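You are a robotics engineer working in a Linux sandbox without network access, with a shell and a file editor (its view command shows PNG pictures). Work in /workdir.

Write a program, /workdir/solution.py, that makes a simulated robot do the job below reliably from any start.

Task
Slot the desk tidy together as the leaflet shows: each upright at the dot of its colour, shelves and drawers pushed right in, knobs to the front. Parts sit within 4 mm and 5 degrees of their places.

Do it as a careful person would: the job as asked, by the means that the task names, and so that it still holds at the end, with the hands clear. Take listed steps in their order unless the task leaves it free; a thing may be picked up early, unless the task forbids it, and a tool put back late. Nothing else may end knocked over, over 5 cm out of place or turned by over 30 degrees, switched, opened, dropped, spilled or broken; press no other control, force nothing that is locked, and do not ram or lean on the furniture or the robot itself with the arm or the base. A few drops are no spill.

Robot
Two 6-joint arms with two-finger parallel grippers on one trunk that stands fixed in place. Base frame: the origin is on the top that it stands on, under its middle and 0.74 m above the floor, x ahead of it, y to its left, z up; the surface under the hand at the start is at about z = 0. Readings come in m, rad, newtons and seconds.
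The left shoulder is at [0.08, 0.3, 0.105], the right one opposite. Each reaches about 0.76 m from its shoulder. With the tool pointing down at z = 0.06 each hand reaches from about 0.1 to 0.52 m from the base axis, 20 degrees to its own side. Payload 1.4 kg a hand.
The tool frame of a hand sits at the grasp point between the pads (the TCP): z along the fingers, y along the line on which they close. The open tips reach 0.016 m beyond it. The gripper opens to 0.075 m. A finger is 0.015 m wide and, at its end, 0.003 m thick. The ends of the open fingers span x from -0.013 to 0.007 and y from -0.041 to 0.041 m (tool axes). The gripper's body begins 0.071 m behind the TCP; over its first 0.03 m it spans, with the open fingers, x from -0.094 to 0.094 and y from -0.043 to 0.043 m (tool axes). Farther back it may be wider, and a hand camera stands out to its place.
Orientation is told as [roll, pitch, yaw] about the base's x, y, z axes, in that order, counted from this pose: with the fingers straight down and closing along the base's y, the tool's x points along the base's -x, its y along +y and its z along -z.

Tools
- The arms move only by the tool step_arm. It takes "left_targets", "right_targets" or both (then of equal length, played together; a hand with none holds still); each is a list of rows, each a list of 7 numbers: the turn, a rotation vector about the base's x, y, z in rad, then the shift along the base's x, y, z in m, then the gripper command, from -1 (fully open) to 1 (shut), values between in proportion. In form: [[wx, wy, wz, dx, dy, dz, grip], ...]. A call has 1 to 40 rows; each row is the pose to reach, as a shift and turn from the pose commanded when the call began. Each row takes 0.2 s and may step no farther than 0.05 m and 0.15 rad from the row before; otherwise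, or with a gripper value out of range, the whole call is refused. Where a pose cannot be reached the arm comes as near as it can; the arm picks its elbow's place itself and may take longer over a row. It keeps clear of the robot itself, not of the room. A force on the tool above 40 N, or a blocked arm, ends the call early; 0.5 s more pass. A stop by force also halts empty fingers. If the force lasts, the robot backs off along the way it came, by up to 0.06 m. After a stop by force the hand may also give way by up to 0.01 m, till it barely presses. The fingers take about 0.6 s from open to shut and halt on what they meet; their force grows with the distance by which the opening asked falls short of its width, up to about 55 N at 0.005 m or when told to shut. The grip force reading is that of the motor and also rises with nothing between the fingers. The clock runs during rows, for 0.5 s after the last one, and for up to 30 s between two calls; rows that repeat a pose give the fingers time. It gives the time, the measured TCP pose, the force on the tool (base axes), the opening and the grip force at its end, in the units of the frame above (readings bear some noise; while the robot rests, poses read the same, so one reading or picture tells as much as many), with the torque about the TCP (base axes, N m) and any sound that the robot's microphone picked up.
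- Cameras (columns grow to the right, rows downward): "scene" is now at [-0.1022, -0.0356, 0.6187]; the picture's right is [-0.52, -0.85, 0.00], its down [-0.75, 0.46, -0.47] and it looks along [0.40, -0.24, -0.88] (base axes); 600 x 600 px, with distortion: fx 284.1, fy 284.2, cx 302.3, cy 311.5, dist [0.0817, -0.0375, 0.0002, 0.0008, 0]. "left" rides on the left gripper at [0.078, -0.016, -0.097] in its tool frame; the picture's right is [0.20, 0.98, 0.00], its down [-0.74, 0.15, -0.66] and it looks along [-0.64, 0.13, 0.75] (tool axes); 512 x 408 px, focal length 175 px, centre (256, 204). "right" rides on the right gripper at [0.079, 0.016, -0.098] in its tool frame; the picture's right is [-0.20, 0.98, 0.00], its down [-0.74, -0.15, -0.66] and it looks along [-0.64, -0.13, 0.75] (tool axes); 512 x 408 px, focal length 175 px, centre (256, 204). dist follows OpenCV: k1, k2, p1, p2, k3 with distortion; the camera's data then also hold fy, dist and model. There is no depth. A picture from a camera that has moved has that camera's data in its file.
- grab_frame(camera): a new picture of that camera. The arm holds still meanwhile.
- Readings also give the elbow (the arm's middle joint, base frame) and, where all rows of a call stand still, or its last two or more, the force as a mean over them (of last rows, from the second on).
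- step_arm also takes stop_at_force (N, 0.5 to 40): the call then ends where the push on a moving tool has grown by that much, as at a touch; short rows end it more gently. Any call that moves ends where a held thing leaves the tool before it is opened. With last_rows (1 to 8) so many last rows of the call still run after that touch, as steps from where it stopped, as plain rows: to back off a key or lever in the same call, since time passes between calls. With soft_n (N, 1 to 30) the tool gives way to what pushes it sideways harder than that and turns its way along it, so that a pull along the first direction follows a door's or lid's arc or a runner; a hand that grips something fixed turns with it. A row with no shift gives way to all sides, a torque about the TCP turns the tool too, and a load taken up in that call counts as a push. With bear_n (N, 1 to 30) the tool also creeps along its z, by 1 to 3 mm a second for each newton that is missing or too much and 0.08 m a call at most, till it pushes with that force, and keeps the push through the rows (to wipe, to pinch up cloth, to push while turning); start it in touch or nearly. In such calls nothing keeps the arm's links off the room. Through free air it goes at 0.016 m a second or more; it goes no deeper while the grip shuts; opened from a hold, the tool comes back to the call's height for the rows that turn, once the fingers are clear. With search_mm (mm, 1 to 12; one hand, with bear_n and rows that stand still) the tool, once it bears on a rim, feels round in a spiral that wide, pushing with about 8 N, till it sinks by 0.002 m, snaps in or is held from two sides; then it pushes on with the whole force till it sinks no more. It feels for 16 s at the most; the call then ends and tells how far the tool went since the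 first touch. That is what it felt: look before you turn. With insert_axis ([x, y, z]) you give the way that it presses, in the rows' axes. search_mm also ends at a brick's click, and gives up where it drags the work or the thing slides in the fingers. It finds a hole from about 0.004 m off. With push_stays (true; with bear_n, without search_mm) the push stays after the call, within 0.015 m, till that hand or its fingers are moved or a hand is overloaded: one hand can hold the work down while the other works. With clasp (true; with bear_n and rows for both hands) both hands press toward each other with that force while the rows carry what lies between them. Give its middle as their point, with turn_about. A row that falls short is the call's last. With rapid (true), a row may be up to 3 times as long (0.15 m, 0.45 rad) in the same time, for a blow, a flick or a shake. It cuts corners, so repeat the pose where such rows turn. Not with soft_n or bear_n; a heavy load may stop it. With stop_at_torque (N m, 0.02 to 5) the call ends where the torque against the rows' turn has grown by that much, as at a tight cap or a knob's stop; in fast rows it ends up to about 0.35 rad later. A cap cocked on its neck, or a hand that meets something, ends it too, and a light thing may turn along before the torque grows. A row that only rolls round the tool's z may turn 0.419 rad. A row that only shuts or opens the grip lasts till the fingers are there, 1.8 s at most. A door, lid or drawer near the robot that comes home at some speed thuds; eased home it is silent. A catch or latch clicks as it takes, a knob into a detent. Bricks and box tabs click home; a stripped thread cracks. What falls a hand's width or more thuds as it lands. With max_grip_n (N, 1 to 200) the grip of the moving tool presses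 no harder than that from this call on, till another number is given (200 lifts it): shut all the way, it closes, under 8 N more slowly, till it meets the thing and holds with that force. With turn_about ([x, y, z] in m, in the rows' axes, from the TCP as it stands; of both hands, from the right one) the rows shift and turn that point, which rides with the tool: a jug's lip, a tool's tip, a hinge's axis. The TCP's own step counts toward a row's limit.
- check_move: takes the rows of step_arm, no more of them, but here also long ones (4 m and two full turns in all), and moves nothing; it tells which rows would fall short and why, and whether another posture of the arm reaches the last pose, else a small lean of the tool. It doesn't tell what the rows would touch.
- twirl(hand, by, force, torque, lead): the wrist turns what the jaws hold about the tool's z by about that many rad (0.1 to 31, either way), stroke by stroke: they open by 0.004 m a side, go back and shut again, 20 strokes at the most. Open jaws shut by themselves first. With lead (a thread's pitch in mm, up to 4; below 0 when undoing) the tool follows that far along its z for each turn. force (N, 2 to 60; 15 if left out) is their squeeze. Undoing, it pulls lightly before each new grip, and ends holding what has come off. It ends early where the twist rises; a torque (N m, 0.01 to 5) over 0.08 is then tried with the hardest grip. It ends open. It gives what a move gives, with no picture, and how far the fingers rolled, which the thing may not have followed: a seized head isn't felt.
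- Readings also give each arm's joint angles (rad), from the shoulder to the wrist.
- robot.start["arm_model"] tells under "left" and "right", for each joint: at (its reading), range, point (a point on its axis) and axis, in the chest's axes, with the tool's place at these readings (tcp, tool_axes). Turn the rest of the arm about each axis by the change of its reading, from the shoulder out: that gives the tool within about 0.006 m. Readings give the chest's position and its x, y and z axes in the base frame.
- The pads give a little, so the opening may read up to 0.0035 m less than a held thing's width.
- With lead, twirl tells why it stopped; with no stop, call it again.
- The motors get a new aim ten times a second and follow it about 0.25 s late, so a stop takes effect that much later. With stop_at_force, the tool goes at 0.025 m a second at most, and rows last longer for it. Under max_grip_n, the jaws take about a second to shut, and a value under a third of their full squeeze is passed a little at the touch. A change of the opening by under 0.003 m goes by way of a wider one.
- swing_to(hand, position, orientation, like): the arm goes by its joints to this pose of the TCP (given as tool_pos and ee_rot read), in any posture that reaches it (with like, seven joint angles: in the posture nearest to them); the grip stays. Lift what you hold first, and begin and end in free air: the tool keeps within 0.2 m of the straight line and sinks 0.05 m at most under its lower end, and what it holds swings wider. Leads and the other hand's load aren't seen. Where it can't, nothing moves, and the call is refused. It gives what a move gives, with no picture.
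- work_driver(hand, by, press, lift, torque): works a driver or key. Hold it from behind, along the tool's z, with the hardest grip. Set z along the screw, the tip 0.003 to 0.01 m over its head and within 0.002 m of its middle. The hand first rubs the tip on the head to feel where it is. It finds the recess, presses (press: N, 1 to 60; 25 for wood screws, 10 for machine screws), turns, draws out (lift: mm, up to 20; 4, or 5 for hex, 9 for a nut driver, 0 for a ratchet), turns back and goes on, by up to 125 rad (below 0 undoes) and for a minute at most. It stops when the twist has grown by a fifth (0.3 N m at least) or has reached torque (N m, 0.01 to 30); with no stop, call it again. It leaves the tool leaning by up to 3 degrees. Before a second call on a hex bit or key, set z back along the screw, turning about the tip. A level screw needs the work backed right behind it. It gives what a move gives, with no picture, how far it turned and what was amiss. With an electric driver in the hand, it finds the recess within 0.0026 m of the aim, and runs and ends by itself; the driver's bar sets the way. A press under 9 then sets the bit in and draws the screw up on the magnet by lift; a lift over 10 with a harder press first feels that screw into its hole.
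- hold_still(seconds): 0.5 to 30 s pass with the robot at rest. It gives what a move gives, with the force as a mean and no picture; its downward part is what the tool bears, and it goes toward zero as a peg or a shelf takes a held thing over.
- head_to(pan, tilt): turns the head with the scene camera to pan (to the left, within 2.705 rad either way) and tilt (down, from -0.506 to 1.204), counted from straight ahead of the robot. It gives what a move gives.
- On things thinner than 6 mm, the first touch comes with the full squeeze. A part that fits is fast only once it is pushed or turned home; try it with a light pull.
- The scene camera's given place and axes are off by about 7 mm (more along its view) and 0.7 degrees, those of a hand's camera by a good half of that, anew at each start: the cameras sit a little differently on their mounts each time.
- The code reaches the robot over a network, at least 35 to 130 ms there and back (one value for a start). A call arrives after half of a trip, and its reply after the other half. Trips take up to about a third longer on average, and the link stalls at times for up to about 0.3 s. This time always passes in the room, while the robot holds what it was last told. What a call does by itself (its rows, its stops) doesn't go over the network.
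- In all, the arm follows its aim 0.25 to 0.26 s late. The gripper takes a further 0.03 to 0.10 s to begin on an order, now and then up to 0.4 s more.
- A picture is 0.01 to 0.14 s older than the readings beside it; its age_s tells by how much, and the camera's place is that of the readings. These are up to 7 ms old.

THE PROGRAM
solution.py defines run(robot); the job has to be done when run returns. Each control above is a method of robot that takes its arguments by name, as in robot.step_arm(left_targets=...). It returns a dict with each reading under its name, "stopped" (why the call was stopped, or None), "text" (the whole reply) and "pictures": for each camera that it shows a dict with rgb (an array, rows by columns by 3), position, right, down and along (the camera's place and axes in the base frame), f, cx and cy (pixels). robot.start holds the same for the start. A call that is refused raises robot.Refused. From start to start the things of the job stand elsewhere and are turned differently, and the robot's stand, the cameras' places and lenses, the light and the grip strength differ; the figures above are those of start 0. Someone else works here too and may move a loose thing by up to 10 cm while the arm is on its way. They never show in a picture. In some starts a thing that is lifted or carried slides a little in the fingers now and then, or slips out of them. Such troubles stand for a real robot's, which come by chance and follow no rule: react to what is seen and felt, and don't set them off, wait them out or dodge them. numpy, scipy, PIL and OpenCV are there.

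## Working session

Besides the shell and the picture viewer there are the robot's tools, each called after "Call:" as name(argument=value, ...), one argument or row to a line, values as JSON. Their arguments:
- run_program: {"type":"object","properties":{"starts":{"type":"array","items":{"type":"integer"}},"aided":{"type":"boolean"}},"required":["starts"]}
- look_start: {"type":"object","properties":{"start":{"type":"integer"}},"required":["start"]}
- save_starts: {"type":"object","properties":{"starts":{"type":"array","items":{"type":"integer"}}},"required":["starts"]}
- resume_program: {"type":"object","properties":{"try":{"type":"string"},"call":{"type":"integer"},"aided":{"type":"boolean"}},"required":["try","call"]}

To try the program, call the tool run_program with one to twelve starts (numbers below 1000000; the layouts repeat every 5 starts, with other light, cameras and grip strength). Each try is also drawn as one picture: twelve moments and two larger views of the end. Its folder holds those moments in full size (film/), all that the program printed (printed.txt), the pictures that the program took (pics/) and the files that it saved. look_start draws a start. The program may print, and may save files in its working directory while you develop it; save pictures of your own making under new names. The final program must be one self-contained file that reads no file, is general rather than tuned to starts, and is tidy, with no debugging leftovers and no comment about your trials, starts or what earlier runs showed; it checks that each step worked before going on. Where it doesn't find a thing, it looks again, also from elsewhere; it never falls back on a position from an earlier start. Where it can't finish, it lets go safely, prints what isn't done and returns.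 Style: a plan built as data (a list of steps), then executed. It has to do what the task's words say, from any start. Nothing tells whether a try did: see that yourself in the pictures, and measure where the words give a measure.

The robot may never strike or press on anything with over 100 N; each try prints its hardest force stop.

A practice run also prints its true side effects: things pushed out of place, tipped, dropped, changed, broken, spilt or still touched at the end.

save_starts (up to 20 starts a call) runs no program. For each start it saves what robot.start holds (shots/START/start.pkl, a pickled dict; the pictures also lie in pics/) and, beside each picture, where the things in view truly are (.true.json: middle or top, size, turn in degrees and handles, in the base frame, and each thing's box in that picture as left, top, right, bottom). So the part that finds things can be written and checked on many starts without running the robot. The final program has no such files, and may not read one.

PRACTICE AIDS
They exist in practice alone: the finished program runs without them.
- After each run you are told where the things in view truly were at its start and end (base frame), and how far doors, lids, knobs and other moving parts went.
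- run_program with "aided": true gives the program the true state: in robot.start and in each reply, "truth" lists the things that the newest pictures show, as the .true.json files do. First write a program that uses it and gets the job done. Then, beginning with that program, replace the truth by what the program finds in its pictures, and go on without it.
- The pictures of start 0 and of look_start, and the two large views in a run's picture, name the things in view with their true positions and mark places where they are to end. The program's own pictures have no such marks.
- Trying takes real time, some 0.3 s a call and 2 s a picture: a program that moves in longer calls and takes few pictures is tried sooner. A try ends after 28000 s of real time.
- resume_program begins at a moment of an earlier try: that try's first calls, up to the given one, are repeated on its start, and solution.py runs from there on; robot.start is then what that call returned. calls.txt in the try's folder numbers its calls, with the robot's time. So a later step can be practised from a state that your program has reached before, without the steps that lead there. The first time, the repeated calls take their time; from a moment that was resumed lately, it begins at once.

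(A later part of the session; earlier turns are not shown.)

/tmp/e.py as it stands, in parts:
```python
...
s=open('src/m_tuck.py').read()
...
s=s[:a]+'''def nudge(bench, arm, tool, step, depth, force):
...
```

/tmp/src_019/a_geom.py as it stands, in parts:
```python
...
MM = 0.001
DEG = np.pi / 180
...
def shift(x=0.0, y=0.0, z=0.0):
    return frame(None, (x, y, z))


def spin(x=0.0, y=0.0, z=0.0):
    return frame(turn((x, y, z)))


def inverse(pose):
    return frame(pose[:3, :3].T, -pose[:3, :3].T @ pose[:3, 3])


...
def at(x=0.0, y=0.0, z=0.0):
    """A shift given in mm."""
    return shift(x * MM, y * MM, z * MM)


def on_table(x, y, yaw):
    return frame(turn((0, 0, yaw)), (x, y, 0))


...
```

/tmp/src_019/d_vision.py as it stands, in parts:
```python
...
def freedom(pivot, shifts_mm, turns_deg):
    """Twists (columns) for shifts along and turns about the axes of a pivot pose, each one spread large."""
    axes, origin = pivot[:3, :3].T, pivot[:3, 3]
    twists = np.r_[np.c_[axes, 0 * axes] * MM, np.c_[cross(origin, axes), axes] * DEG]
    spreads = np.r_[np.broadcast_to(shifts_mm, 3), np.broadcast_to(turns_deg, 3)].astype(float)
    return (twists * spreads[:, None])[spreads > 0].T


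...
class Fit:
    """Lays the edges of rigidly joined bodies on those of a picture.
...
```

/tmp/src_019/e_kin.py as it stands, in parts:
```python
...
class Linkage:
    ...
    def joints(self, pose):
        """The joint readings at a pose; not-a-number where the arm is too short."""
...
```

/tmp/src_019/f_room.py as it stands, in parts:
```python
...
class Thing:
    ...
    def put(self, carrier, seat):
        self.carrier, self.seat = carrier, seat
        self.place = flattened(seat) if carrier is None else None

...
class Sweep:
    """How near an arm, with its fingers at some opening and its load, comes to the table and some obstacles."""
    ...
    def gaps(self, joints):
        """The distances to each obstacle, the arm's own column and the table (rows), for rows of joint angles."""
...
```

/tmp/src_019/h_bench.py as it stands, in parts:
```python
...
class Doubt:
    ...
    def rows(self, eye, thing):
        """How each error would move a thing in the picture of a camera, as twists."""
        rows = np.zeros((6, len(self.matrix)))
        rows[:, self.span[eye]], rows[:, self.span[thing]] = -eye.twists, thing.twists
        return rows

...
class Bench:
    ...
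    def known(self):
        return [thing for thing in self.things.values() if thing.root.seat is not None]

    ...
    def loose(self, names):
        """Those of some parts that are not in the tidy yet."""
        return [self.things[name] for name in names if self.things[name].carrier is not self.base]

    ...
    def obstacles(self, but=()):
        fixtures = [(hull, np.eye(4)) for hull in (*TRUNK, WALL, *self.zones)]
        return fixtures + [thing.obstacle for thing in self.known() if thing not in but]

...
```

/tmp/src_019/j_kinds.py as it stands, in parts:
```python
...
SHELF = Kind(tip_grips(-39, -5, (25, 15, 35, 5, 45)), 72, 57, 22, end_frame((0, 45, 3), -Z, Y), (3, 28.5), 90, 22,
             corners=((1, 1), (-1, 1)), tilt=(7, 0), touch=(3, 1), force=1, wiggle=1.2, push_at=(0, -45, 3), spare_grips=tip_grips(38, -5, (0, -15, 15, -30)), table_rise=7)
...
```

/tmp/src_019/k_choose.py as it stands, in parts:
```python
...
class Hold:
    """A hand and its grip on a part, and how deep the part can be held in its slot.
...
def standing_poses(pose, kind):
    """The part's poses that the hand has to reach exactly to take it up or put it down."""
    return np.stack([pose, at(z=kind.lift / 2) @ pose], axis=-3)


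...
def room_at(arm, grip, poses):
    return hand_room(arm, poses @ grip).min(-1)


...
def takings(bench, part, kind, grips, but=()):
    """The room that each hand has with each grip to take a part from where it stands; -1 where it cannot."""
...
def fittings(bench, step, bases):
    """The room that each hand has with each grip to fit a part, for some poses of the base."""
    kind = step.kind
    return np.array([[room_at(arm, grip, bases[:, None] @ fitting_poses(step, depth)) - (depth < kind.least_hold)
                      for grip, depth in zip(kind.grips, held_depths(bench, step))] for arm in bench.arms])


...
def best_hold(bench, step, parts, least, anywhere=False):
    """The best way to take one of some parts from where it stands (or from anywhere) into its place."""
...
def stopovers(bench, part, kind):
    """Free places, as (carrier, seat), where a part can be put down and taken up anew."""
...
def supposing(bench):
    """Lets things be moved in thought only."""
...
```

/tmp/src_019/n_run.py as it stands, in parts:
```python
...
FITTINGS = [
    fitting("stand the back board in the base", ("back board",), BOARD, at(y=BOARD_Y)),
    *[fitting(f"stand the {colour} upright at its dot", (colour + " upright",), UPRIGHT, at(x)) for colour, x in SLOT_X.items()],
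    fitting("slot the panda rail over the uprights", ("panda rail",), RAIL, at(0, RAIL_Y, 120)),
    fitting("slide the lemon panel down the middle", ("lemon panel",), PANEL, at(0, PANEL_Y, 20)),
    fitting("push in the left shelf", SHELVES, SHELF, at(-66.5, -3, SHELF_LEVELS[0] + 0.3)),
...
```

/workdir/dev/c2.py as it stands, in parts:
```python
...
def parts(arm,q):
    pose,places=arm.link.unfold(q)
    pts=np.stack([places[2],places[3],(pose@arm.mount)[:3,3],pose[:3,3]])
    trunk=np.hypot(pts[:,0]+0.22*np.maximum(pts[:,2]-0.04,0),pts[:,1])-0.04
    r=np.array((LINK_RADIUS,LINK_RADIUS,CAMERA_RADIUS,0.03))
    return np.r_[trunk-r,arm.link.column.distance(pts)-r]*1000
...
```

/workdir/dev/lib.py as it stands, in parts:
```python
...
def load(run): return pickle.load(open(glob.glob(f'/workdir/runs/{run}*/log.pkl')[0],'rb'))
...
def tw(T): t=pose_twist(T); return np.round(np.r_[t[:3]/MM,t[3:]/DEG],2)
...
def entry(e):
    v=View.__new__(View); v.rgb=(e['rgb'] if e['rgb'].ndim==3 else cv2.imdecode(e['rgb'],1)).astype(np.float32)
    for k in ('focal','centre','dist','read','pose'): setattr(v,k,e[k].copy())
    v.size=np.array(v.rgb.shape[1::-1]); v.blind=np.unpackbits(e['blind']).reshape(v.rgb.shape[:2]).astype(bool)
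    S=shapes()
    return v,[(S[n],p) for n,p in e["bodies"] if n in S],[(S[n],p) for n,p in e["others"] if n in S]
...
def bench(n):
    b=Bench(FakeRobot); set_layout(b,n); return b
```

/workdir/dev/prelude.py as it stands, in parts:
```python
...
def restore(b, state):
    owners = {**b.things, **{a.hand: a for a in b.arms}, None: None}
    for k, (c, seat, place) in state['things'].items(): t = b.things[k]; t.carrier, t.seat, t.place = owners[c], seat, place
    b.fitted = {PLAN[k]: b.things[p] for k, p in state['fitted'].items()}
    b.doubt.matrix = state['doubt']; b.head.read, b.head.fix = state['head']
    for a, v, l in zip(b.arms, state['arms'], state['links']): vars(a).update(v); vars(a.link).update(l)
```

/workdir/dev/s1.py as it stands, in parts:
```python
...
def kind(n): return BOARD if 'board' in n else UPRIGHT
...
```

```bash
cd /workdir; cat src/d_vision.py
```

```text
# ---------------------------------------------------------------- pictures

TABLE = np.array([(0.05, -0.93), (0.56, 0.93)])
HEADINGS = np.arange(-174, 0, 12) * DEG


class View:
    """A picture with its lens, and the camera's pose as read and as believed."""

    def __init__(self, picture):
        self.rgb = cv2.GaussianBlur(picture["rgb"].astype(np.float32), (0, 0), 0.5)
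        self.focal = np.array([picture["f"], picture.get("fy", picture["f"])])
        self.centre = np.array([picture["cx"], picture["cy"]]) - 0.5
        self.dist = np.array(picture.get("dist", np.zeros(5)), float)
        axes = Rotation.from_matrix(np.c_[picture["right"], picture["down"], picture["along"]])
        self.read = frame(axes.as_matrix(), picture["position"])
        self.pose = self.read.copy()
        self.size = np.array(self.rgb.shape[1::-1])
        self.blind = np.zeros(self.rgb.shape[:2], bool)

    def pixels(self, points):
        """Where points given in the camera's frame fall in the picture."""
        flat = points[..., :2] / np.maximum(points[..., 2:], 1e-3)
        if self.dist.any():
            k1, k2, p1, p2, _ = self.dist
            x, y = flat[..., 0], flat[..., 1]
            r2 = np.minimum(x * x + y * y, 2.0)
            scale = 1 + k1 * r2 + k2 * r2 * r2
            flat = np.stack([x * scale + 2 * p1 * x * y + p2 * (r2 + 2 * x * x),
                             y * scale + 2 * p2 * x * y + p1 * (r2 + 2 * y * y)], axis=-1)
        return flat * self.focal + self.centre

    def rays(self, pixels):
        """Directions in the camera's frame, with a depth of one."""
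        flat = (np.asarray(pixels, float) - self.centre) / self.focal
        if self.dist.any():
            flat = cv2.undistortPoints(flat.reshape(-1, 1, 2), np.eye(3), self.dist).reshape(flat.shape)
        return np.concatenate([flat, np.ones(flat.shape[:-1] + (1,))], axis=-1)

    def shows(self, pixels, border=2):
        inside = np.all((pixels > border) & (pixels < self.size - 1 - border), axis=-1)
        column, row = np.moveaxis(np.clip(np.round(pixels), 0, self.size - 1).astype(int), -1, 0)
        return inside & ~self.blind[row, column]

    def colours(self, pixels):
        mesh = pixels.reshape(len(pixels), -1, 2).astype(np.float32)
        found = cv2.remap(self.rgb, mesh, None, cv2.INTER_CUBIC, borderMode=cv2.BORDER_REPLICATE)
        return found.reshape(pixels.shape[:-1] + (3,))

    def covered(self, lumps, rim):
        """The pixels that convex lumps (sets of points in the base frame) cover, widened by a rim."""
        mask = np.zeros(self.blind.shape, np.uint8)
        for lump in lumps:
            local = apply(inverse(self.pose), lump)
            if local[:, 2].max() > 0.01:
                pixels = np.clip(self.pixels(local[local[:, 2] > 0.01]), -3000, 3000)
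                cv2.fillConvexPoly(mask, cv2.convexHull(pixels.round().astype(np.int32)), 1)
        return cv2.dilate(mask, np.ones((2 * rim + 1,) * 2, np.uint8)) > 0

    @cached_property
    def likeness(self):
        """How much each pixel looks like each paint, with the light judged by the table's wood."""
        tint = np.log(self.rgb + 8)
        wood = (np.diff(tint, axis=2) < -0.15).all(2) & ~self.blind
        if wood.sum() > 2000:
            tint += np.log(np.add(PAINTS["table"], 8)) - np.median(tint[wood], axis=0)
        likeness = []
        for name, rgb in PAINTS.items():
            miss = tint - np.log(np.add(rgb, 8), dtype=np.float32)
            light = miss.mean(2)
            hue = np.sum((miss - light[..., None]) ** 2, axis=2) / (0.12 if name in SLOT_X else 0.08) ** 2
            likeness.append(np.exp(-0.5 * (hue + ((light - np.clip(light, -1.1, 0.4)) / 0.15) ** 2)))
        return np.stack(likeness, axis=-1)

    def likeness_at(self, points, hidden):
        """The likeness to each paint at points of the base frame; zero where these cannot be seen."""
        local = apply(inverse(self.pose), points)
        pixels = self.pixels(local)
        column, row = np.moveaxis(np.clip(np.round(pixels), 0, self.size - 1).astype(int), -1, 0)
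        seen = (local[..., 2] > 0.03) & self.shows(pixels) & ~hidden[row, column]
        return self.likeness[row, column] * seen[..., None]


def sketch(bodies, eye, size=36):
    """The points that an eye sees on some bodies, their paints, and points on the table all round them."""
    corners = np.concatenate([apply(pose, shape.hull.corners) for shape, pose in bodies])
    shadow = eye + (corners - eye) * eye[2] / np.maximum(eye[2] - corners[:, 2:], 0.2 * eye[2])
    ground = grid(*np.linspace(shadow.min(0) - 0.02, shadow.max(0) + 0.02, size).T[:2], [0.0])
    reach, _, paint, _ = cast(bodies, eye, ground - eye)
    hit = paint >= 0
    near = cv2.dilate(hit.reshape(size, size).astype(np.uint8), np.ones((5, 5))).ravel() > 0
    random = np.random.default_rng(0)
    on, off = (random.permutation(np.flatnonzero(chosen))[:count] for chosen, count in ((hit, 140), (near & ~hit, 90)))
    return eye + (ground - eye)[on] * reach[on, None], paint[on], ground[off]


def colour_votes(likeness, paints, around):
    """How much the likenesses speak for paints at points on a thing, or for bare table at points around it."""
    table = likeness[..., PAINT_INDEX["table"]]
    if around:
        return table - likeness[..., np.setdiff1d(paints, PAINT_INDEX["pine"])].max(-1, initial=0)
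    return np.take_along_axis(likeness, np.broadcast_to(paints, table.shape)[..., None], -1)[..., 0] - table


def likely_spots(view, bodies, hidden, area, count):
    """The spots in an area of the table (two corners) at which the colours of rigidly joined bodies show best."""
    cell, pad = 8 * MM, 42
    xs, ys = (np.arange(round(low / cell) - pad, round(high / cell) + pad) * cell for low, high in zip(*area))
    points, paints, _ = sketch(bodies, np.array([0, -0.25, 0.7]))
    ring = sketch(bodies, 5 * Z)[2]
    levels = np.round(points[:, 2] / 0.012).astype(int)
    planes = {level: view.likeness_at(grid(xs, ys, [0.012 * level]).reshape(len(xs), len(ys), 3), hidden)
              for level in {0, *levels}}
    layers = {key: colour_votes(planes[key[0]], key[1], False) / len(points) for key in set(zip(levels, paints))}
    bare = np.maximum(*(colour_votes(planes[level], paints, True) for level in (0, levels.max())))
    maps = [layers[key] for key in zip(levels, paints)] + [bare / len(ring)] * len(ring)
    score = np.zeros((len(HEADINGS), len(xs) - 2 * pad, len(ys) - 2 * pad), np.float32)
    for total, yaw in zip(score, HEADINGS):
        cells = np.clip(np.round(apply(spin(z=yaw), np.r_[points, ring])[:, :2] / cell).astype(int), -pad, pad) + pad
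        for layer, (i, j) in zip(maps, cells):
            total += layer[i:i + total.shape[0], j:j + total.shape[1]]
    score, spots = score.max(0), []
    for _ in range(count):
        i, j = np.unravel_index(score.argmax(), score.shape)
        spots.append((xs[i + pad], ys[j + pad]))
        score[max(i - 4, 0):i + 5, max(j - 4, 0):j + 5] = -np.inf
    return spots


def likely_places(view, bodies, hidden, area, count):
    """Poses on the table at which the bodies' silhouette best suits the picture, each with its score."""
    moves, places = grid(*[np.arange(-5, 6) * 5 * MM] * 2, [0.0]), []
    for (x, y), yaw in product(likely_spots(view, bodies, hidden, area, 4), HEADINGS):
        place = on_table(x, y, yaw)
        points, paints, ring = sketch([(shape, place @ pose) for shape, pose in bodies], view.pose[:3, 3])
        if len(points) > 20:
            own, bare = (colour_votes(view.likeness_at(dots + moves[:, None], hidden), paints, around).mean(1)
                         for dots, around in ((points, False), (ring, True)))
            score = np.minimum((own + bare) / 2, 1.5 * own)
            places.append((score.max(), shift(*moves[score.argmax()]) @ place))
    return sorted(places, key=lambda entry: -entry[0])[:count]


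def evolve(merit, seeds, rounds):
    """The best amounts by some merit, drawn ever closer round the best so far; rounds gives (setting, draws)."""
    random, spread = np.random.default_rng(0), 1.0
    for setting, draws in rounds:
        tries = seeds[random.integers(len(seeds), size=draws)]
        tries = np.r_[seeds, 0 * seeds[:1], tries + spread * random.normal(size=tries.shape)]
        seeds, spread = tries[np.argsort(-merit(tries, setting))[:12]], spread * 0.42
    return seeds[0]


def likely_bearing(view, groups, twists):
    """The amounts of some twists of the camera with which groups of bodies best suit the picture's colours."""
    points, paints, ring = map(np.concatenate, zip(*[sketch(group, view.pose[:3, 3]) for group in groups]))

    def merit(tries, _):
        own, bare = (colour_votes(view.likeness_at(np.array([apply(screw(-twists @ amounts), dots) for amounts in tries]),
                                                   view.blind), paints, around).sum(1)
                     for dots, around in ((points[::3], False), (ring[::3], True)))
        return own + bare - 0.5 * np.sum(tries ** 2, axis=1)

    paints = paints[::3]
    return evolve(merit, np.zeros((1, twists.shape[1])), [(None, 400)] * 4)


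def freedom(pivot, shifts_mm, turns_deg):
    """Twists (columns) for shifts along and turns about the axes of a pivot pose, each one spread large."""
    axes, origin = pivot[:3, :3].T, pivot[:3, 3]
    twists = np.r_[np.c_[axes, 0 * axes] * MM, np.c_[cross(origin, axes), axes] * DEG]
    spreads = np.r_[np.broadcast_to(shifts_mm, 3), np.broadcast_to(turns_deg, 3)].astype(float)
    return (twists * spreads[:, None])[spreads > 0].T


def screw(twist):
    """The motion that a twist leads to."""
    move, rotation = twist[:3], twist[3:]
    bent = cross(rotation, move)
    return frame(turn(rotation), move + bent / 2 + cross(rotation, bent) / 6)


def unscrew(motion):
    """The twist that leads to a small motion."""
    rotation = turn_vector(motion)
    return np.r_[motion[:3, 3] - cross(rotation, motion[:3, 3]) / 2, rotation]


class Outline:
    """The visible edge points of some bodies in a view, and the picture's edges found across each."""

    def __init__(self, view, bodies, others, reach):
        eye = inverse(view.pose)
        bodies = [(shape, eye @ pose) for shape, pose in bodies]
        scene = bodies + [(shape, eye @ pose) for shape, pose in others]
        points = np.concatenate([apply(pose, shape.points) for shape, pose in bodies])
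        tangents = np.concatenate([shape.tangents @ pose[:3, :3].T for shape, pose in bodies])
        pixels = view.pixels(points)
        along = view.pixels(points + tangents * Shape.SPACING) - pixels
        length = norm(along) + 1e-9
        thinned = np.diff(np.floor(np.cumsum(np.minimum(length / 2.5, 1))), prepend=0) > 0
        keep = np.flatnonzero(thinned & (points[:, 2] > 0.03) & view.shows(pixels))
        keep = keep[(1 - cast(scene, np.zeros(3), points[keep])[0]) * norm(points[keep]) < 0.4 * MM]
        self.view, self.count = view, len(keep)
        self.points, self.pixels = points[keep], pixels[keep]
        along = along[keep] / length[keep, None]
        self.normals = along[:, ::-1] * (1, -1)
        if self.count:
            self.find_edges(along, self.expected_contrast(scene, eye), reach)

    def expected_contrast(self, scene, eye):
        """The change of log colour across each edge; none where the background is unknown."""
        up, height = eye[:3, 2], self.view.pose[2, 3]
        rays = self.view.rays(np.r_[self.pixels + 0.6 * self.normals, self.pixels - 0.6 * self.normals])
        _, normal, paint, _ = cast(scene, np.zeros(3), rays)
        colour = PAINT_RGB[paint] * (0.58 + 0.42 * np.maximum(normal @ up, -0.3))[:, None]
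        ground = apply(self.view.pose, rays * (height / np.maximum(-rays @ up, 1e-6))[:, None])
        on_top = (paint < 0) & np.all((ground[:, :2] > TABLE[0]) & (ground[:, :2] < TABLE[1]), axis=1)
        colour[paint < 0] = np.nan
        colour[on_top] = PAINTS["table"]
        return np.nan_to_num(np.log(colour[:self.count] / colour[self.count:]))

    def find_edges(self, along, contrast, reach):
        steps = np.arange(-reach - 1, reach + 1.01, 0.5)
        lines = self.pixels[:, None] + steps[None, :, None] * self.normals[:, None]
        colour = np.maximum(sum(self.view.colours(lines + k * along[:, None]) for k in (-1, 0, 1)) / 3, 0)
        slope = norm(colour[:, 2:] - colour[:, :-2]) * self.view.shows(lines[:, 1:-1], 0)
        before, peak, after = slope[:, :-2], slope[:, 1:-1], slope[:, 2:]
        place = steps[2:-2] + 0.25 * (after - before) / np.maximum(2 * peak - before - after, 1e-6)
        size = peak * 170 / (colour[:, 2:-2].mean(2) + 35)
        strength = np.where((peak >= before) & (peak > after) & (peak > 3.5), 1 - 150 / (size ** 2 + 150), 0)
        change = np.log((colour[:, 4:] + 8) / (colour[:, :-4] + 8))
        light = contrast.mean(1, keepdims=True)
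        hue = norm(contrast - light)[:, None]
        same_hue = np.clip(np.einsum("nsc,nc->ns", change, contrast - light) / (0.2 * hue ** 2 + 1e-9), 0, 1)
        same_light = (change.sum(2) * light > 0) | (np.abs(light) < np.where(hue > 0.2, 0.6, 0.3))
        strength *= np.where(hue > 0.2, same_hue, 1) * same_light
        best = np.argsort(-strength, axis=1)[:, :2 + reach // 2]
        self.weight = np.clip(np.hypot(hue / 0.45, light / 0.7), 0.2, 1)[:, 0]
        self.strength = np.take_along_axis(strength, best, 1)
        self.offset = np.where(self.strength > 0, np.take_along_axis(place, best, 1), 1e3)

    def travel(self, motion):
        """How far each point goes across its edge, in pixels, if the bodies move so in the camera's frame."""
        return np.sum((self.view.pixels(apply(motion, self.points)) - self.pixels) * self.normals, axis=1)

    def slopes(self, twists):
        return np.stack([self.travel(screw(twist * 0.01)) * 100 for twist in twists.T], axis=1)

    def support(self, travel, width):
        """Each point's best edge: how well it fits, and how far off it lies."""
        miss = self.offset - travel[:, None]
        match = self.strength * np.exp(-0.5 * (miss / width) ** 2)
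        best = match.argmax(1)
        rows = np.arange(self.count)
        return match[rows, best], miss[rows, best]

    def search(self, twists, reach, start):
        """The amounts of the twists that lay the most points on edges."""
        slopes = self.slopes(twists).astype(np.float32)
        steps = np.arange(-reach - 1, reach + 1.01, 0.5)
        rows = (np.arange(self.count) * len(steps)).astype(np.int32)

        def merit(tries, width):
            match = self.strength[:, None] * np.exp(-0.5 * ((self.offset[:, None] - steps[:, None]) / width) ** 2)
            table = (match.max(2) * self.weight[:, None]).ravel()
            cells = np.clip(2 * (tries.astype(np.float32) @ slopes.T + reach + 1) + 0.5, 0, len(steps) - 1)
            score = table[cells.astype(np.int32) + rows].sum(1) / self.weight.sum()
            return score - 0.004 * np.sum((tries + start) ** 2, axis=1)

        return evolve(merit, -start[None], ((2.0, 2500), (1.6, 800), (1.2, 600), (0.9, 500), (0.8, 400)))


class HeldOutline(Outline):
    """The outline of a part in the fingers: its shading is unknown, and its few cross edges tell the most."""

    def expected_contrast(self, scene, eye):
        return np.zeros((self.count, 3))

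    def find_edges(self, along, contrast, reach):
        super().find_edges(along, contrast, reach)
        rarity = np.sum((self.normals @ self.normals.T) ** 8, axis=1) ** -0.75
        self.weight = 0.6 * rarity / rarity.mean()


class ShadedOutline(Outline):
    """The outline of a part in the tidy, where shadows may turn light and dark round."""

    def expected_contrast(self, scene, eye):
        contrast = super().expected_contrast(scene, eye)
        return contrast - 0.5 * contrast.mean(1, keepdims=True)


class Fit:
    """Lays the edges of rigidly joined bodies on those of a picture.

    twists (base frame) tell how the bodies may lie off their given poses. motion is the correction,
    quality the share of the visible outline that was found, and count the number of points on it.
    """

    def __init__(self, view, bodies, twists, others=(), reach=10, traced=Outline):
        eye = inverse(view.pose)
        rotation = eye[:3, :3]
        turns = rotation @ twists[3:]
        local = np.r_[rotation @ twists[:3] + cross(eye[:3, 3], turns.T).T, turns]
        self.amounts = np.zeros(twists.shape[1])
        self.motion, self.quality, self.count = np.eye(4), 0.0, 0
        self.doubt = twists @ twists.T
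        for span in ([reach] if reach > 3 else []) + [3, 2]:
            outline = traced(view, [(shape, self.motion @ pose) for shape, pose in bodies], others, span)
            if outline.count < 12:
                self.quality = 0.0
                return
            step = outline.search(local, span, self.amounts) if span > 3 else 0 * self.amounts
            slopes = outline.slopes(local)
            for width in (1.0, 0.8, 0.6, 0.5) if span > 2 else (0.5, 0.45, 0.4):
                match, miss = outline.support(outline.travel(screw(local @ step)), width)
                weighted = slopes.T * match * outline.weight / 0.6 ** 2
                firmness = weighted @ slopes + np.eye(len(step))
                step = step + np.linalg.solve(firmness, weighted @ np.clip(miss, -3, 3) - self.amounts - step)
            self.amounts = self.amounts + step
            self.motion = screw(twists @ step) @ self.motion
        match, _ = outline.support(outline.travel(screw(local @ step)), 0.8)
        self.outline, self.match, self.count = outline, match, outline.count
        self.quality = np.average(match, weights=outline.weight)
        self.doubt = twists @ np.linalg.solve(firmness, twists.T)
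```

```bash
cd /workdir; cat /tmp/k6.py; cat dev/lib.py; cat dev/stub.py; ls runs | tail -15; cat dev/tl.sh
```

```text
exec(open('/workdir/dev/lib.py').read())
g=globals(); g['debug']=lambda *a:None
b=bench(1); restore(b,pickle.load(open('/workdir/runs/019_start16/state1.pkl','rb')))
b.base.put(None,on_table(.31,.11,-75*DEG))
for st in FITTINGS[:8]: b.things[st.parts[0]].put(b.base,st.home)
step=FITTINGS[8]; kind=SHELF; fitting=fittings(b,step,b.base.pose[None]); print('fitting',fitting[...,0].round(2), held_depths(b,step))
for part in b.loose(step.parts):
    places=stopovers(b,part,kind); grips=[*kind.grips,*kind.spare_grips]
    poses=np.array([c.pose@s for c,s in places]); print(part.name,takings(b,part,kind,grips).round(2))
    there=np.array([[room_at(arm,grip,standing_poses(poses,kind)) for grip in grips] for arm in b.arms])
    for i,(c,s) in enumerate(places): print('  ',c.name,tw(s)[0],there[0,:,i].round(2),there[1,:5,i].round(2))
import glob,pickle,sys,time
for f in sorted(glob.glob('/workdir/src/[a-y]_*.py')): exec(compile(open(f).read(),f,'exec'))
np.set_printoptions(precision=3,suppress=True,linewidth=170)
def load(run): return pickle.load(open(glob.glob(f'/workdir/runs/{run}*/log.pkl')[0],'rb'))
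def draw(view,bodies,others=(),s=3,box=None,rot=True,pad=15,gain=1.0):
    o=Outline(view,bodies,others,2)
    im=np.clip(view.rgb[...,::-1]*gain,0,255).astype(np.uint8)
    if box is None:
        box=[0,0,*view.size] if not o.count else [*np.maximum(o.pixels.min(0)-pad,0).astype(int),*np.minimum(o.pixels.max(0)+pad,view.size).astype(int)]
    c=cv2.resize(im[box[1]:box[3],box[0]:box[2]],None,fx=s,fy=s,interpolation=cv2.INTER_CUBIC)
    if o.count:
        m,_=o.support(np.zeros(o.count),0.8)
        for p,k in zip(o.pixels,m):
            q=((p-box[:2]+0.5)*s-0.5)*8
            cv2.circle(c,(int(q[0]),int(q[1])),8,(0,255,0) if k>0.4 else (0,0,255),-1,cv2.LINE_AA,3)
    return c[::-1,::-1].copy() if rot else c
def show(ims,cols=2,out='/workdir/v/a.png',maxw=1600):
    h=max(i.shape[0] for i in ims); w=max(i.shape[1] for i in ims)
    ims=[cv2.copyMakeBorder(i,0,h-i.shape[0],0,w-i.shape[1],0) for i in ims]
    while len(ims)%cols: ims.append(np.zeros_like(ims[0]))
    im=np.vstack([np.hstack(ims[i:i+cols]) for i in range(0,len(ims),cols)])
    k=min(1,maxw/im.shape[1],maxw/im.shape[0])
    if k<1: im=cv2.resize(im,None,fx=k,fy=k,interpolation=cv2.INTER_AREA)
    cv2.imwrite(out,im)
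def tw(T): t=pose_twist(T); return np.round(np.r_[t[:3]/MM,t[3:]/DEG],2)
exec(open('/workdir/dev/prelude.py').read())
class FakeRobot: start=pickle.load(open('/workdir/shots/3/start.pkl','rb'))
_b=None
def shapes():
    global _b
    if _b is None: _b={k:t.shape for k,t in Bench(FakeRobot).things.items()}
    return _b
def entry(e):
    v=View.__new__(View); v.rgb=(e['rgb'] if e['rgb'].ndim==3 else cv2.imdecode(e['rgb'],1)).astype(np.float32)
    for k in ('focal','centre','dist','read','pose'): setattr(v,k,e[k].copy())
    v.size=np.array(v.rgb.shape[1::-1]); v.blind=np.unpackbits(e['blind']).reshape(v.rgb.shape[:2]).astype(bool)
    S=shapes()
    return v,[(S[n],p) for n,p in e["bodies"] if n in S],[(S[n],p) for n,p in e["others"] if n in S]
import json
def picture(path):
    p=json.load(open(path[:-4]+'.json')); p['rgb']=cv2.imread(path)[...,::-1].copy(); return p
def bench(n):
    b=Bench(FakeRobot); set_layout(b,n); return b
"""kinematic stand-in: python3 stub.py START"""
import sys,pickle,time
import types
mod=types.ModuleType('sol'); sys.modules['sol']=mod; g=mod.__dict__; g['STUB']=1
exec(compile(open('/workdir/solution.py').read(),'/workdir/solution.py','exec'),g); globals().update({k:v for k,v in g.items() if not k.startswith('__')})
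BAND=np.array([6,15,15,14,12,12])*1e-3
class Robot:
    class Refused(Exception): pass
    def __init__(s,n):
        s.start=pickle.load(open(f'/workdir/shots/{n}/start.pkl','rb')); s.r=dict(s.start); s.t=0
        s.pose={h:frame(Rotation.from_euler('xyz',s.r[h+'_ee_rot']).as_matrix()@TOOL_DOWN,s.r[h+'_tool_pos']) for h in HANDS}
        s.q={h:Linkage(h).joints(s.pose[h]) for h in HANDS}
        s.mount={h:inverse(s.pose[h])@View(s.start['pictures'][h]).read for h in HANDS}
        s.thick={h:0 for h in HANDS}; s.looks=0; s.w={}; s.calls=0
    def step_arm(s,**k):
        s.calls+=1
        for h in HANDS:
            if h+'_targets' not in k: continue
            rows=np.array(k[h+'_targets']); assert len(rows)<=40 and np.isfinite(rows).all()
            P=s.pose[h]; prev=P
            for r in rows:
                Q=frame(turn(r[:3])@P[:3,:3],P[:3,3]+r[3:6]); d=pose_twist(inverse(prev)@Q); prev=Q
                assert norm(d[:3])<=.05 and norm(d[3:])<=.15,d
                c=Linkage(h).joints(Q); assert np.isfinite(c).all(); BAND=Linkage(h).friction(c)*1.05; s.q[h]=np.clip(s.q[h],c-BAND,c+BAND)
            s.pose[h]=Q; Q=Linkage(h).pose(s.q[h]); s.t+=.2*len(rows)+.6
            w=(1-r[6])/2*.075
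            if w==0 and s.w.get(h,1)>0:
                s.thick[h]=0
                for t in B[0].known():
                    y=np.linspace(-.036,.036,145); ins=t.shape.hull.distance(apply(inverse(t.pose)@Q,np.c_[0*y,y,0*y+.009]))<0.0002
                    if ins[72]: s.thick[h]=.0634 if t.name=="base" else ins.sum()*.0005-.0007
            s.w[h]=w; s.r.update({h+'_tool_pos':Q[:3,3].tolist(),h+'_ee_rot':Rotation.from_matrix(Q[:3,:3]@TOOL_DOWN).as_euler('xyz').tolist(),h+'_opening':w if w else s.thick[h],'t':s.t})
        return dict(s.r)
    def grab_frame(s,camera):
        s.looks+=1
        p=dict(s.start['pictures'][camera])
        if camera!='scene':
            C=Linkage(camera).pose(s.q[camera])@s.mount[camera]; p.update(position=C[:3,3],right=C[:3,0],down=C[:3,1],along=C[:3,2])
        return {'pictures':{camera:p}}
    def __getattr__(s,k): return lambda **kw: dict(s.r)
class FakeFit(Fit):
    def __init__(s,view,bodies,twists,others=(),reach=10,traced=None):
        s.amounts=np.zeros(twists.shape[1]); s.motion=np.eye(4); s.quality=.9; s.count=300; s.doubt=twists@twists.T*1e-2
g['Fit']=FakeFit
N=int(sys.argv[1]); B=[]
rng=np.random.default_rng(int(sys.argv[2]) if len(sys.argv)>2 else 0); DY=float(sys.argv[3]) if len(sys.argv)>3 else 0
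def locate(self,view,root,area,tilt):
    B[:]=[self]; x,y,w=LAYOUTS[root.name][N%5]; e=rng.normal(size=3)*(len(sys.argv)>2)
    return on_table(x+e[0]*.006,y+DY+e[1]*.006,(w+e[2]*6)*DEG)@shift(y=0.006*('drawer' in root.name)),0.9
Bench.locate=locate
def sort_uprights(b,v):
    for c,x in (('green',-57),('red',-19),('blue',19),('yellow',57)): b.things[c+' upright'].seat=at(x)
    return True
def enter(t):
    t.hold.arm.settle(t.tool(t.values(u=0,v=0,skew=0,tilt=0))); t.hold.arm.settle(t.tool(t.values(u=0,v=0,skew=0,tilt=0,w=t.hold.depth))); return True
Tuck.enter=enter
g['depth_in_picture']=lambda b,v,st:(.9,st.kind.depth if st.kind is PANEL else st.depth_of(b.fitted[st].seat))
g['likely_bearing']=lambda v,G,t:np.zeros(t.shape[1]); g['leaflet_zones']=lambda v:[leaflet_zone(-1,1)]; g['sort_uprights']=sort_uprights; g['keep']=lambda *a:None; g['save_log']=lambda:None
t=time.time(); r=Robot(N); g['run'](r); print('cpu',time.time()-t,'sim',r.t,'looks',r.looks,'calls',r.calls)
016_start9
018_start11
018_start12
018_start13
018_start14
018_start20
019_start16
019_start17
019_start18
019_start19
019_start22
019_start23
019_start24
019_start25
019_start50
#!/bin/bash
grep -E "STEP|== tuck|  > |NOTE|hold |gripped|seen [a-z]|pushed" /workdir/runs/$1/debug.txt | awk '/STEP 2/{o=1} o' | sed 's/\[ */[/g; s/ *\]/]/g; s/  */ /g' | cut -c1-170
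```

```bash
cd /workdir; cat > /tmp/k7.py <<'E'
exec(open('/workdir/dev/lib.py').read())
g=globals(); g['debug']=lambda *a:None
b=bench(1); restore(b,pickle.load(open('/workdir/runs/019_start16/state1.pkl','rb')))
for k,t in b.things.items():
    if t.carrier is None: print(k,tw(t.pose))
print([a.link.offsets/DEG for a in b.arms])
b.base.put(None,on_table(.31,.11,-75*DEG))
for st in FITTINGS[:8]: b.things[st.parts[0]].put(b.base,st.home)
step=FITTINGS[8]; kind=SHELF; least=0
fitting = fittings(b, step, b.base.pose[None]); options=[]
for part in b.loose(step.parts):
    places = stopovers(b, part, kind)
    grips = [at(z=kind.table_rise * (part.carrier is None)) @ grip for grip in (*kind.grips, *kind.spare_grips)]
    poses = np.array([seat if carrier is None else carrier.pose @ seat for carrier, seat in places])
    there = np.array([[room_at(arm, grip, standing_poses(poses, kind)) for grip in grips] for arm in b.arms])
    onward = np.minimum(there[:, :len(kind.grips)] - 0.02, fitting + 0.02).max((0, 1))
    tk=takings(b, part, kind, grips); print(part.name,tk.round(2), onward.round(2))
    score = np.minimum(np.minimum(tk[..., None] + 0.02, there), onward).clip(max=0.25)
    options += [(score[a, g, p], a,g,p,Hold(b.arms[a], part, kind, grips[g]), places[p], poses[p]) for a, g, p in np.argwhere(score > -0.04)]
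for score,a,gi,p, hold, place, pose in sorted(options, key=lambda option: -option[0])[:60]:
    with supposing(b):
        hold.part.put(*place)
        sweep = Sweep(hold.arm, b.obstacles([hold.part]), hold.kind.opening * MM)
        gp=sweep.gaps(hold.arm.link.joints(standing_poses(pose,kind) @ hold.grip)).min(1)
        names=['T','T','W']+['Z']*len(b.zones)+[t.name for t in b.known() if t is not hold.part]+['col','table']
        print(hold.part.name,a,gi,place[0].name,tw(place[1])[0],round(score,2),names[gp.argmin()],round(gp.min()*1000,1), bool(best_hold(b, step, [hold.part], least)))
E
python3 /tmp/k7.py
```

```text
base [294.26 104.28   0.39  -0.    -0.05 -73.9 ]
shelf rest [190.83 381.73   0.     0.     0.   -69.23]
long holder [382.3  404.21   0.     0.     0.   -89.39]
short holder [ 315.78 -129.45    0.      0.      0.    -65.08]
pink drawer [ 206.87 -271.69    0.     -0.     -0.    -92.07]
mint drawer [ 276.46 -386.56    0.      0.      0.    -53.44]
purple drawer [ 417.54 -301.38    0.     -0.     -0.   -102.62]
[array([ 0.47, -0.42, -0.47, -1.64, -1.51, -3.08]), array([ 0.88,  0.52, -0.29,  5.69, -0.26, -5.38])]
shelf 2 [[-1.   -1.   -1.   -1.   -1.    0.04  0.18 -1.    0.14]
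 [-1.   -1.   -1.   -1.   -1.   -1.   -1.   -1.   -1.  ]] [-0.   -0.27  0.29  0.22  0.16  0.17  0.17  0.17]
shelf 3 [[-1.   -1.   -1.   -1.   -1.    0.14  0.28  0.06  0.14]
 [-1.   -1.   -1.   -1.   -1.   -1.   -1.   -1.   -1.  ]] [-0.   -0.02  0.29  0.22  0.16  0.17  0.17  0.17]
shelf 3 0 5 long holder -45.0 0.16 long holder -5.0 True
shelf 3 0 5 long holder 0.0 0.16 long holder -5.0 True
shelf 3 0 5 long holder 45.0 0.16 long holder -5.0 True
shelf 3 0 5 short holder -45.0 0.14 short holder -5.0 True
shelf 3 0 7 long holder -45.0 0.08 long holder -6.6 True
shelf 3 0 7 long holder 0.0 0.08 long holder -6.6 True
shelf 3 0 7 long holder 45.0 0.08 long holder -6.6 True
shelf 3 0 7 short holder -45.0 0.08 short holder -6.6 True
shelf 2 0 5 long holder -45.0 0.06 long holder -5.0 True
shelf 2 0 5 long holder 0.0 0.06 long holder -5.0 True
shelf 2 0 5 long holder 45.0 0.06 long holder -5.0 True
shelf 2 0 5 short holder -45.0 0.06 short holder -5.0 True
shelf 2 0 6 long holder 45.0 0.05 long holder -6.6 True
shelf 3 0 6 long holder 45.0 0.05 long holder -6.6 True
shelf 2 0 6 long holder 0.0 0.03 long holder -6.6 True
shelf 3 0 6 long holder 0.0 0.03 long holder -6.6 True
shelf 2 0 6 short holder -45.0 0.02 short holder -6.6 True
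shelf 3 0 6 short holder -45.0 0.02 short holder -6.6 True
shelf 2 0 6 long holder -45.0 -0.0 long holder -6.6 True
shelf 3 0 6 long holder -45.0 -0.0 long holder -6.6 True
shelf 2 0 5 shelf rest -88.0 -0.0 shelf rest 5.0 True
shelf 2 0 6 shelf rest -88.0 -0.0 shelf rest 5.2 True
shelf 2 0 8 shelf rest -88.0 -0.0 shelf rest 5.8 True
shelf 3 0 5 shelf rest -88.0 -0.0 shelf rest 5.0 True
shelf 3 0 6 shelf rest -88.0 -0.0 shelf rest 5.2 True
shelf 3 0 7 shelf rest -88.0 -0.0 shelf rest 3.6 True
shelf 3 0 8 shelf rest -88.0 -0.0 shelf rest 5.8 True
shelf 3 0 5 shelf rest 88.0 -0.02 shelf rest 5.0 False
shelf 3 0 6 shelf rest 88.0 -0.02 shelf rest 5.2 False
shelf 3 0 7 shelf rest 88.0 -0.02 shelf rest 3.6 False
shelf 3 0 8 shelf rest 88.0 -0.02 long holder 3.8 False
```

```bash
cd /workdir; grep -n -E "find |locate|candidate|PLACED|STEP" runs/019_start50/debug.txt | awk -F: '$1>100' | sed 's/\[ */[/g; s/ *\]/]/g; s/  */ /g' | cut -c1-170 | tail -42; echo; for r in runs/019_* runs/018_*; do grep -E " find (left|right)" $r/debug.txt | awk -v r=$r '{for(i=1;i<=NF;i++) if($i ~ /^0\.[0-9]+$/ && i>3){q=$i;break}; if(q<0.5) print r,$1,$3,$4,$5,q}' ; done | awk '{print $1,$4}' | sort | uniq -c
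```

```text
803: 524.5 find right short holder 0.39 873 [0.3 -2.54 0.49 -0.13 0.11 -0.03]
804: 524.5 candidate 0.25 0.08 926 [449. -615. 0. -0. -0. -174.] [444.74 -615.19 1.05 0.2 -0.18 -174.56]
805: 524.5 candidate 0.24 0.05 1012 [449. -615. 0. 0. 0. -78.] [448.54 -615.78 -2.18 -0.39 -0.18 -77.42]
806: 524.5 candidate 0.23 0.13 674 [307. -533. 0. 0. 0. -66.] [309.44 -530.97 1.03 -0.4 -0.06 -63.4]
807: 524.5 candidate 0.22 0.39 869 [317. -523. 0. 0. 0. -78.] [320.96 -525.75 0.39 -0.28 0.47 -90.24]
808: 524.5 locate short holder 0.39 [320.96 -525.75 0.39 -0.28 0.47 -90.24]
810: 530.7 find right short holder 0.62 1062 [-0.09 0.1 -0.4 -0.05 0.04 -0.01]
815: 535.2 find right short holder 0.39 886 [0.26 -2.14 0.49 -0.07 0.1 0.01]
816: 535.2 candidate 0.26 0.2 779 [369. -551. 0. -0. -0. -174.] [368.37 -550.83 -3.77 -0.53 -0.07 176.04]
817: 535.2 candidate 0.24 0.06 1057 [436. -615. 0. 0. 0. -78.] [429.6 -614.87 3.18 -0.3 -0.09 -75.87]
818: 535.2 candidate 0.24 0.07 969 [426. -630. 0. -0. -0. -174.] [424.62 -632.66 -0.98 0.27 -0.58 -175.31]
819: 535.2 candidate 0.21 0.06 819 [364. -551. 0. -0. -0. -162.] [364.82 -553.03 1.25 0.61 -0.15 -167.24]
820: 535.2 locate short holder 0.2 [368.37 -550.83 -3.77 -0.53 -0.07 176.04]
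822: 541.4 find right short holder 0.63 1056 [-0.06 -0.41 -0.35 -0.04 0.01 -0.01]
827: 546.0 find right short holder 0.39 879 [0.21 -2.21 0.76 -0.08 0.12 -0.01]
828: 546.0 candidate 0.24 0.14 673 [299. -523. 0. 0. 0. -66.] [300.86 -521.31 4.01 0.6 0.95 -73.27]
829: 546.0 candidate 0.24 0.11 657 [304. -538. 0. 0. 0. -54.] [304.64 -538.13 0.77 0.01 0.17 -52.85]
830: 546.0 candidate 0.23 0.09 956 [414. -630. 0. -0. -0. -174.] [415.2 -622.57 -0.91 -0.3 -0.06 -170.75]
831: 546.0 candidate 0.23 0.09 713 [329. -538. 0. -0. -0. -174.] [332.94 -542.53 -0.31 -1.26 -0.2 -176.19]
832: 546.0 locate short holder 0.14 [300.86 -521.31 4.01 0.6 0.95 -73.27]
834: 552.1 find right short holder 0.63 1067 [0.15 -0.19 -0.06 -0. 0. -0.02]
839: 556.6 find right short holder 0.39 875 [0.32 -2.37 0.65 -0.1 0.1 -0.]
840: 556.6 candidate 0.26 0.08 920 [449. -615. 0. -0. -0. -174.] [449.53 -615.6 -0.07 0.19 -0.01 -174.58]
841: 556.6 candidate 0.23 0.05 1004 [444. -615. 0. 0. 0. -78.] [443.46 -616.7 -0.17 -0.19 0.21 -73.54]
842: 556.6 candidate 0.2 0.11 872 [419. -615. 0. 0. 0. -6.] [420.3 -611.63 -1.07 -0.56 -0.02 -0.34]
843: 556.6 candidate 0.2 0.07 967 [434. -630. 0. -0. -0. -162.] [433.55 -629.15 -3.68 -0.23 0.07 -165.67]
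844: 556.6 locate short holder 0.08 [449.53 -615.6 -0.07 0.19 -0.01 -174.58]
846: 562.9 find right short holder 0.63 1063 [0.11 0.13 -0.11 -0.02 0.04 -0.03]
851: 567.5 find right short holder 0.4 878 [0.32 -2.35 0.62 -0.11 0.08 0.03]
852: 567.5 candidate 0.26 0.1 762 [332. -553. 0. -0. -0. -174.] [333.92 -555.22 2.03 0.04 -0.08 -177.37]
853: 567.5 candidate 0.25 0.13 673 [307. -528. 0. 0. 0. -66.] [309.71 -530.96 1.31 -0.31 -0.14 -63.37]
854: 567.5 candidate 0.25 0.08 926 [449. -615. 0. -0. -0. -174.] [450.28 -615.68 -0.85 0.12 0.58 -173.67]
855: 567.5 candidate 0.23 0.05 1027 [444. -615. 0. 0. 0. -78.] [445.89 -614.43 -1.16 0.04 0.08 -77.93]
856: 567.5 locate short holder 0.13 [309.71 -530.96 1.31 -0.31 -0.14 -63.37]
858: 573.7 find right short holder 0.63 1057 [0.07 -0.03 -0.26 0.01 0. -0.01]
863: 578.2 find right short holder 0.39 886 [0.48 -2.2 0.54 -0.11 0.08 0.04]
864: 578.2 candidate 0.35 0.11 798 [364. -556. 0. -0. -0. -174.] [362.36 -557.13 -5.47 -0.24 -0.02 -177.62]
865: 578.2 candidate 0.26 0.09 840 [369. -546. 0. -0. -0. -162.] [368.52 -544.43 1.97 0.17 -0.08 -158.12]
866: 578.2 candidate 0.24 0.07 956 [426. -630. 0. -0. -0. -174.] [423.06 -631.41 -0.63 -0.47 -0.24 -174.88]
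867: 578.2 candidate 0.22 0.06 1060 [431. -630. 0. 0. 0. -78.] [435.69 -630.57 0.87 -0.42 -0.03 -79.05]
868: 578.2 locate short holder 0.11 [362.36 -557.13 -5.47 -0.24 -0.02 -177.62]
870: 584.5 find right short holder 0.63 1064 [-0.03 -0.15 -0.1 -0.04 0.02 -0.03]

     23 runs/018_start11 base
     14 runs/018_start11 short
      2 runs/018_start12 base
      1 runs/018_start13 base
      1 runs/018_start14 base
      2 runs/018_start14 purple
      1 runs/019_start17 short
      7 runs/019_start18 base
      1 runs/019_start18 pink
      1 runs/019_start18 short
      1 runs/019_start19 base
      1 runs/019_start22 base
     15 runs/019_start23 base
      2 runs/019_start23 short
      1 runs/019_start24 base
      1 runs/019_start25 base
      1 runs/019_start25 purple
      3 runs/019_start50 base
     25 runs/019_start50 short
```

```bash
cd /workdir; cat > /tmp/q1.py <<'E'
exec(open('/workdir/dev/lib.py').read())
rng=np.random.default_rng(0); rows=[]
for run in sys.argv[1:]:
    L=[e for e in load(run) if e['tag']=='find' and not e['dist'].any()]
    for e in L[::2]:
        v,bodies,others=entry(e)
        if not bodies: continue
        root=bodies[0][1]
        tws=np.c_[freedom(root,(3,3,1),(0.3,0.3,1.2)),freedom(v.pose,1,0.4)]
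        f=Fit(v,bodies,tws,others,16)
        d=rng.uniform(.02,.1); a=rng.uniform(0,6.28); M=shift(d*np.cos(a),d*np.sin(a))@root@spin(z=rng.normal()*10*DEG)@inverse(root)
        g=Fit(v,[(s,M@p) for s,p in bodies],np.c_[freedom(M@root,(3,3,1),(0.3,0.3,1.2)),freedom(v.pose,1,0.4)],others,16)
        rows.append((run,e['t'],e['bodies'][0][0],f.quality,f.count,g.quality,g.count,d))
pickle.dump(rows,open('/tmp/q1_%s.pkl'%sys.argv[1],'wb'))
E
(OMP_NUM_THREADS=1 python3 /tmp/q1.py 019_start17 019_start18 019_start50 019_start23 & OMP_NUM_THREADS=1 python3 /tmp/q1.py 019_start19 019_start22 019_start24 018_start11; wait)
python3 - <<'E'
import pickle,glob,numpy as np
R=sum((pickle.load(open(f,'rb')) for f in glob.glob('/tmp/q1_*.pkl')),[])
print(len(R))
for lo,hi in ((12,50),(50,100),(100,200),(200,400),(400,700),(700,3000)):
    t=np.array([r[3] for r in R if lo<=r[4]<hi]); f=np.array([r[5] for r in R if lo<=r[6]<hi])
    print(lo,hi,len(t),np.percentile(t,[0,2,10,50]).round(2) if len(t) else '',len(f),np.percentile(f,[50,90,98,100]).round(2) if len(f) else '')
print(sorted([(round(r[5],2),r[6],r[2],round(r[7],3)) for r in R])[-15:])
E
```

```text
532
12 50 0  0 
50 100 1 [0.33 0.33 0.33 0.33] 2 [0.22 0.31 0.33 0.33]
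100 200 1 [0.94 0.94 0.94 0.94] 10 [0.15 0.24 0.26 0.26]
200 400 74 [0.53 0.55 0.65 0.83] 89 [0.12 0.28 0.43 0.48]
400 700 154 [0.03 0.22 0.53 0.75] 152 [0.12 0.25 0.5  0.74]
700 3000 302 [0.06 0.14 0.5  0.61] 277 [0.1  0.19 0.26 0.52]
[(np.float64(0.33), 529, 'shelf rest', 0.039), (np.float64(0.35), 339, 'base', 0.032), (np.float64(0.36), 406, 'base', 0.066), (np.float64(0.36), 476, 'shelf rest', 0.043), (np.float64(0.36), 854, 'base', 0.021), (np.float64(0.4), 396, 'base', 0.021), (np.float64(0.42), 352, 'shelf rest', 0.06), (np.float64(0.44), 467, 'shelf rest', 0.021), (np.float64(0.47), 281, 'long holder', 0.066), (np.float64(0.48), 291, 'base', 0.023), (np.float64(0.5), 629, 'base', 0.021), (np.float64(0.52), 705, 'base', 0.021), (np.float64(0.53), 533, 'shelf rest', 0.021), (np.float64(0.6), 574, 'shelf rest', 0.021), (np.float64(0.74), 626, 'base', 0.021)]
```

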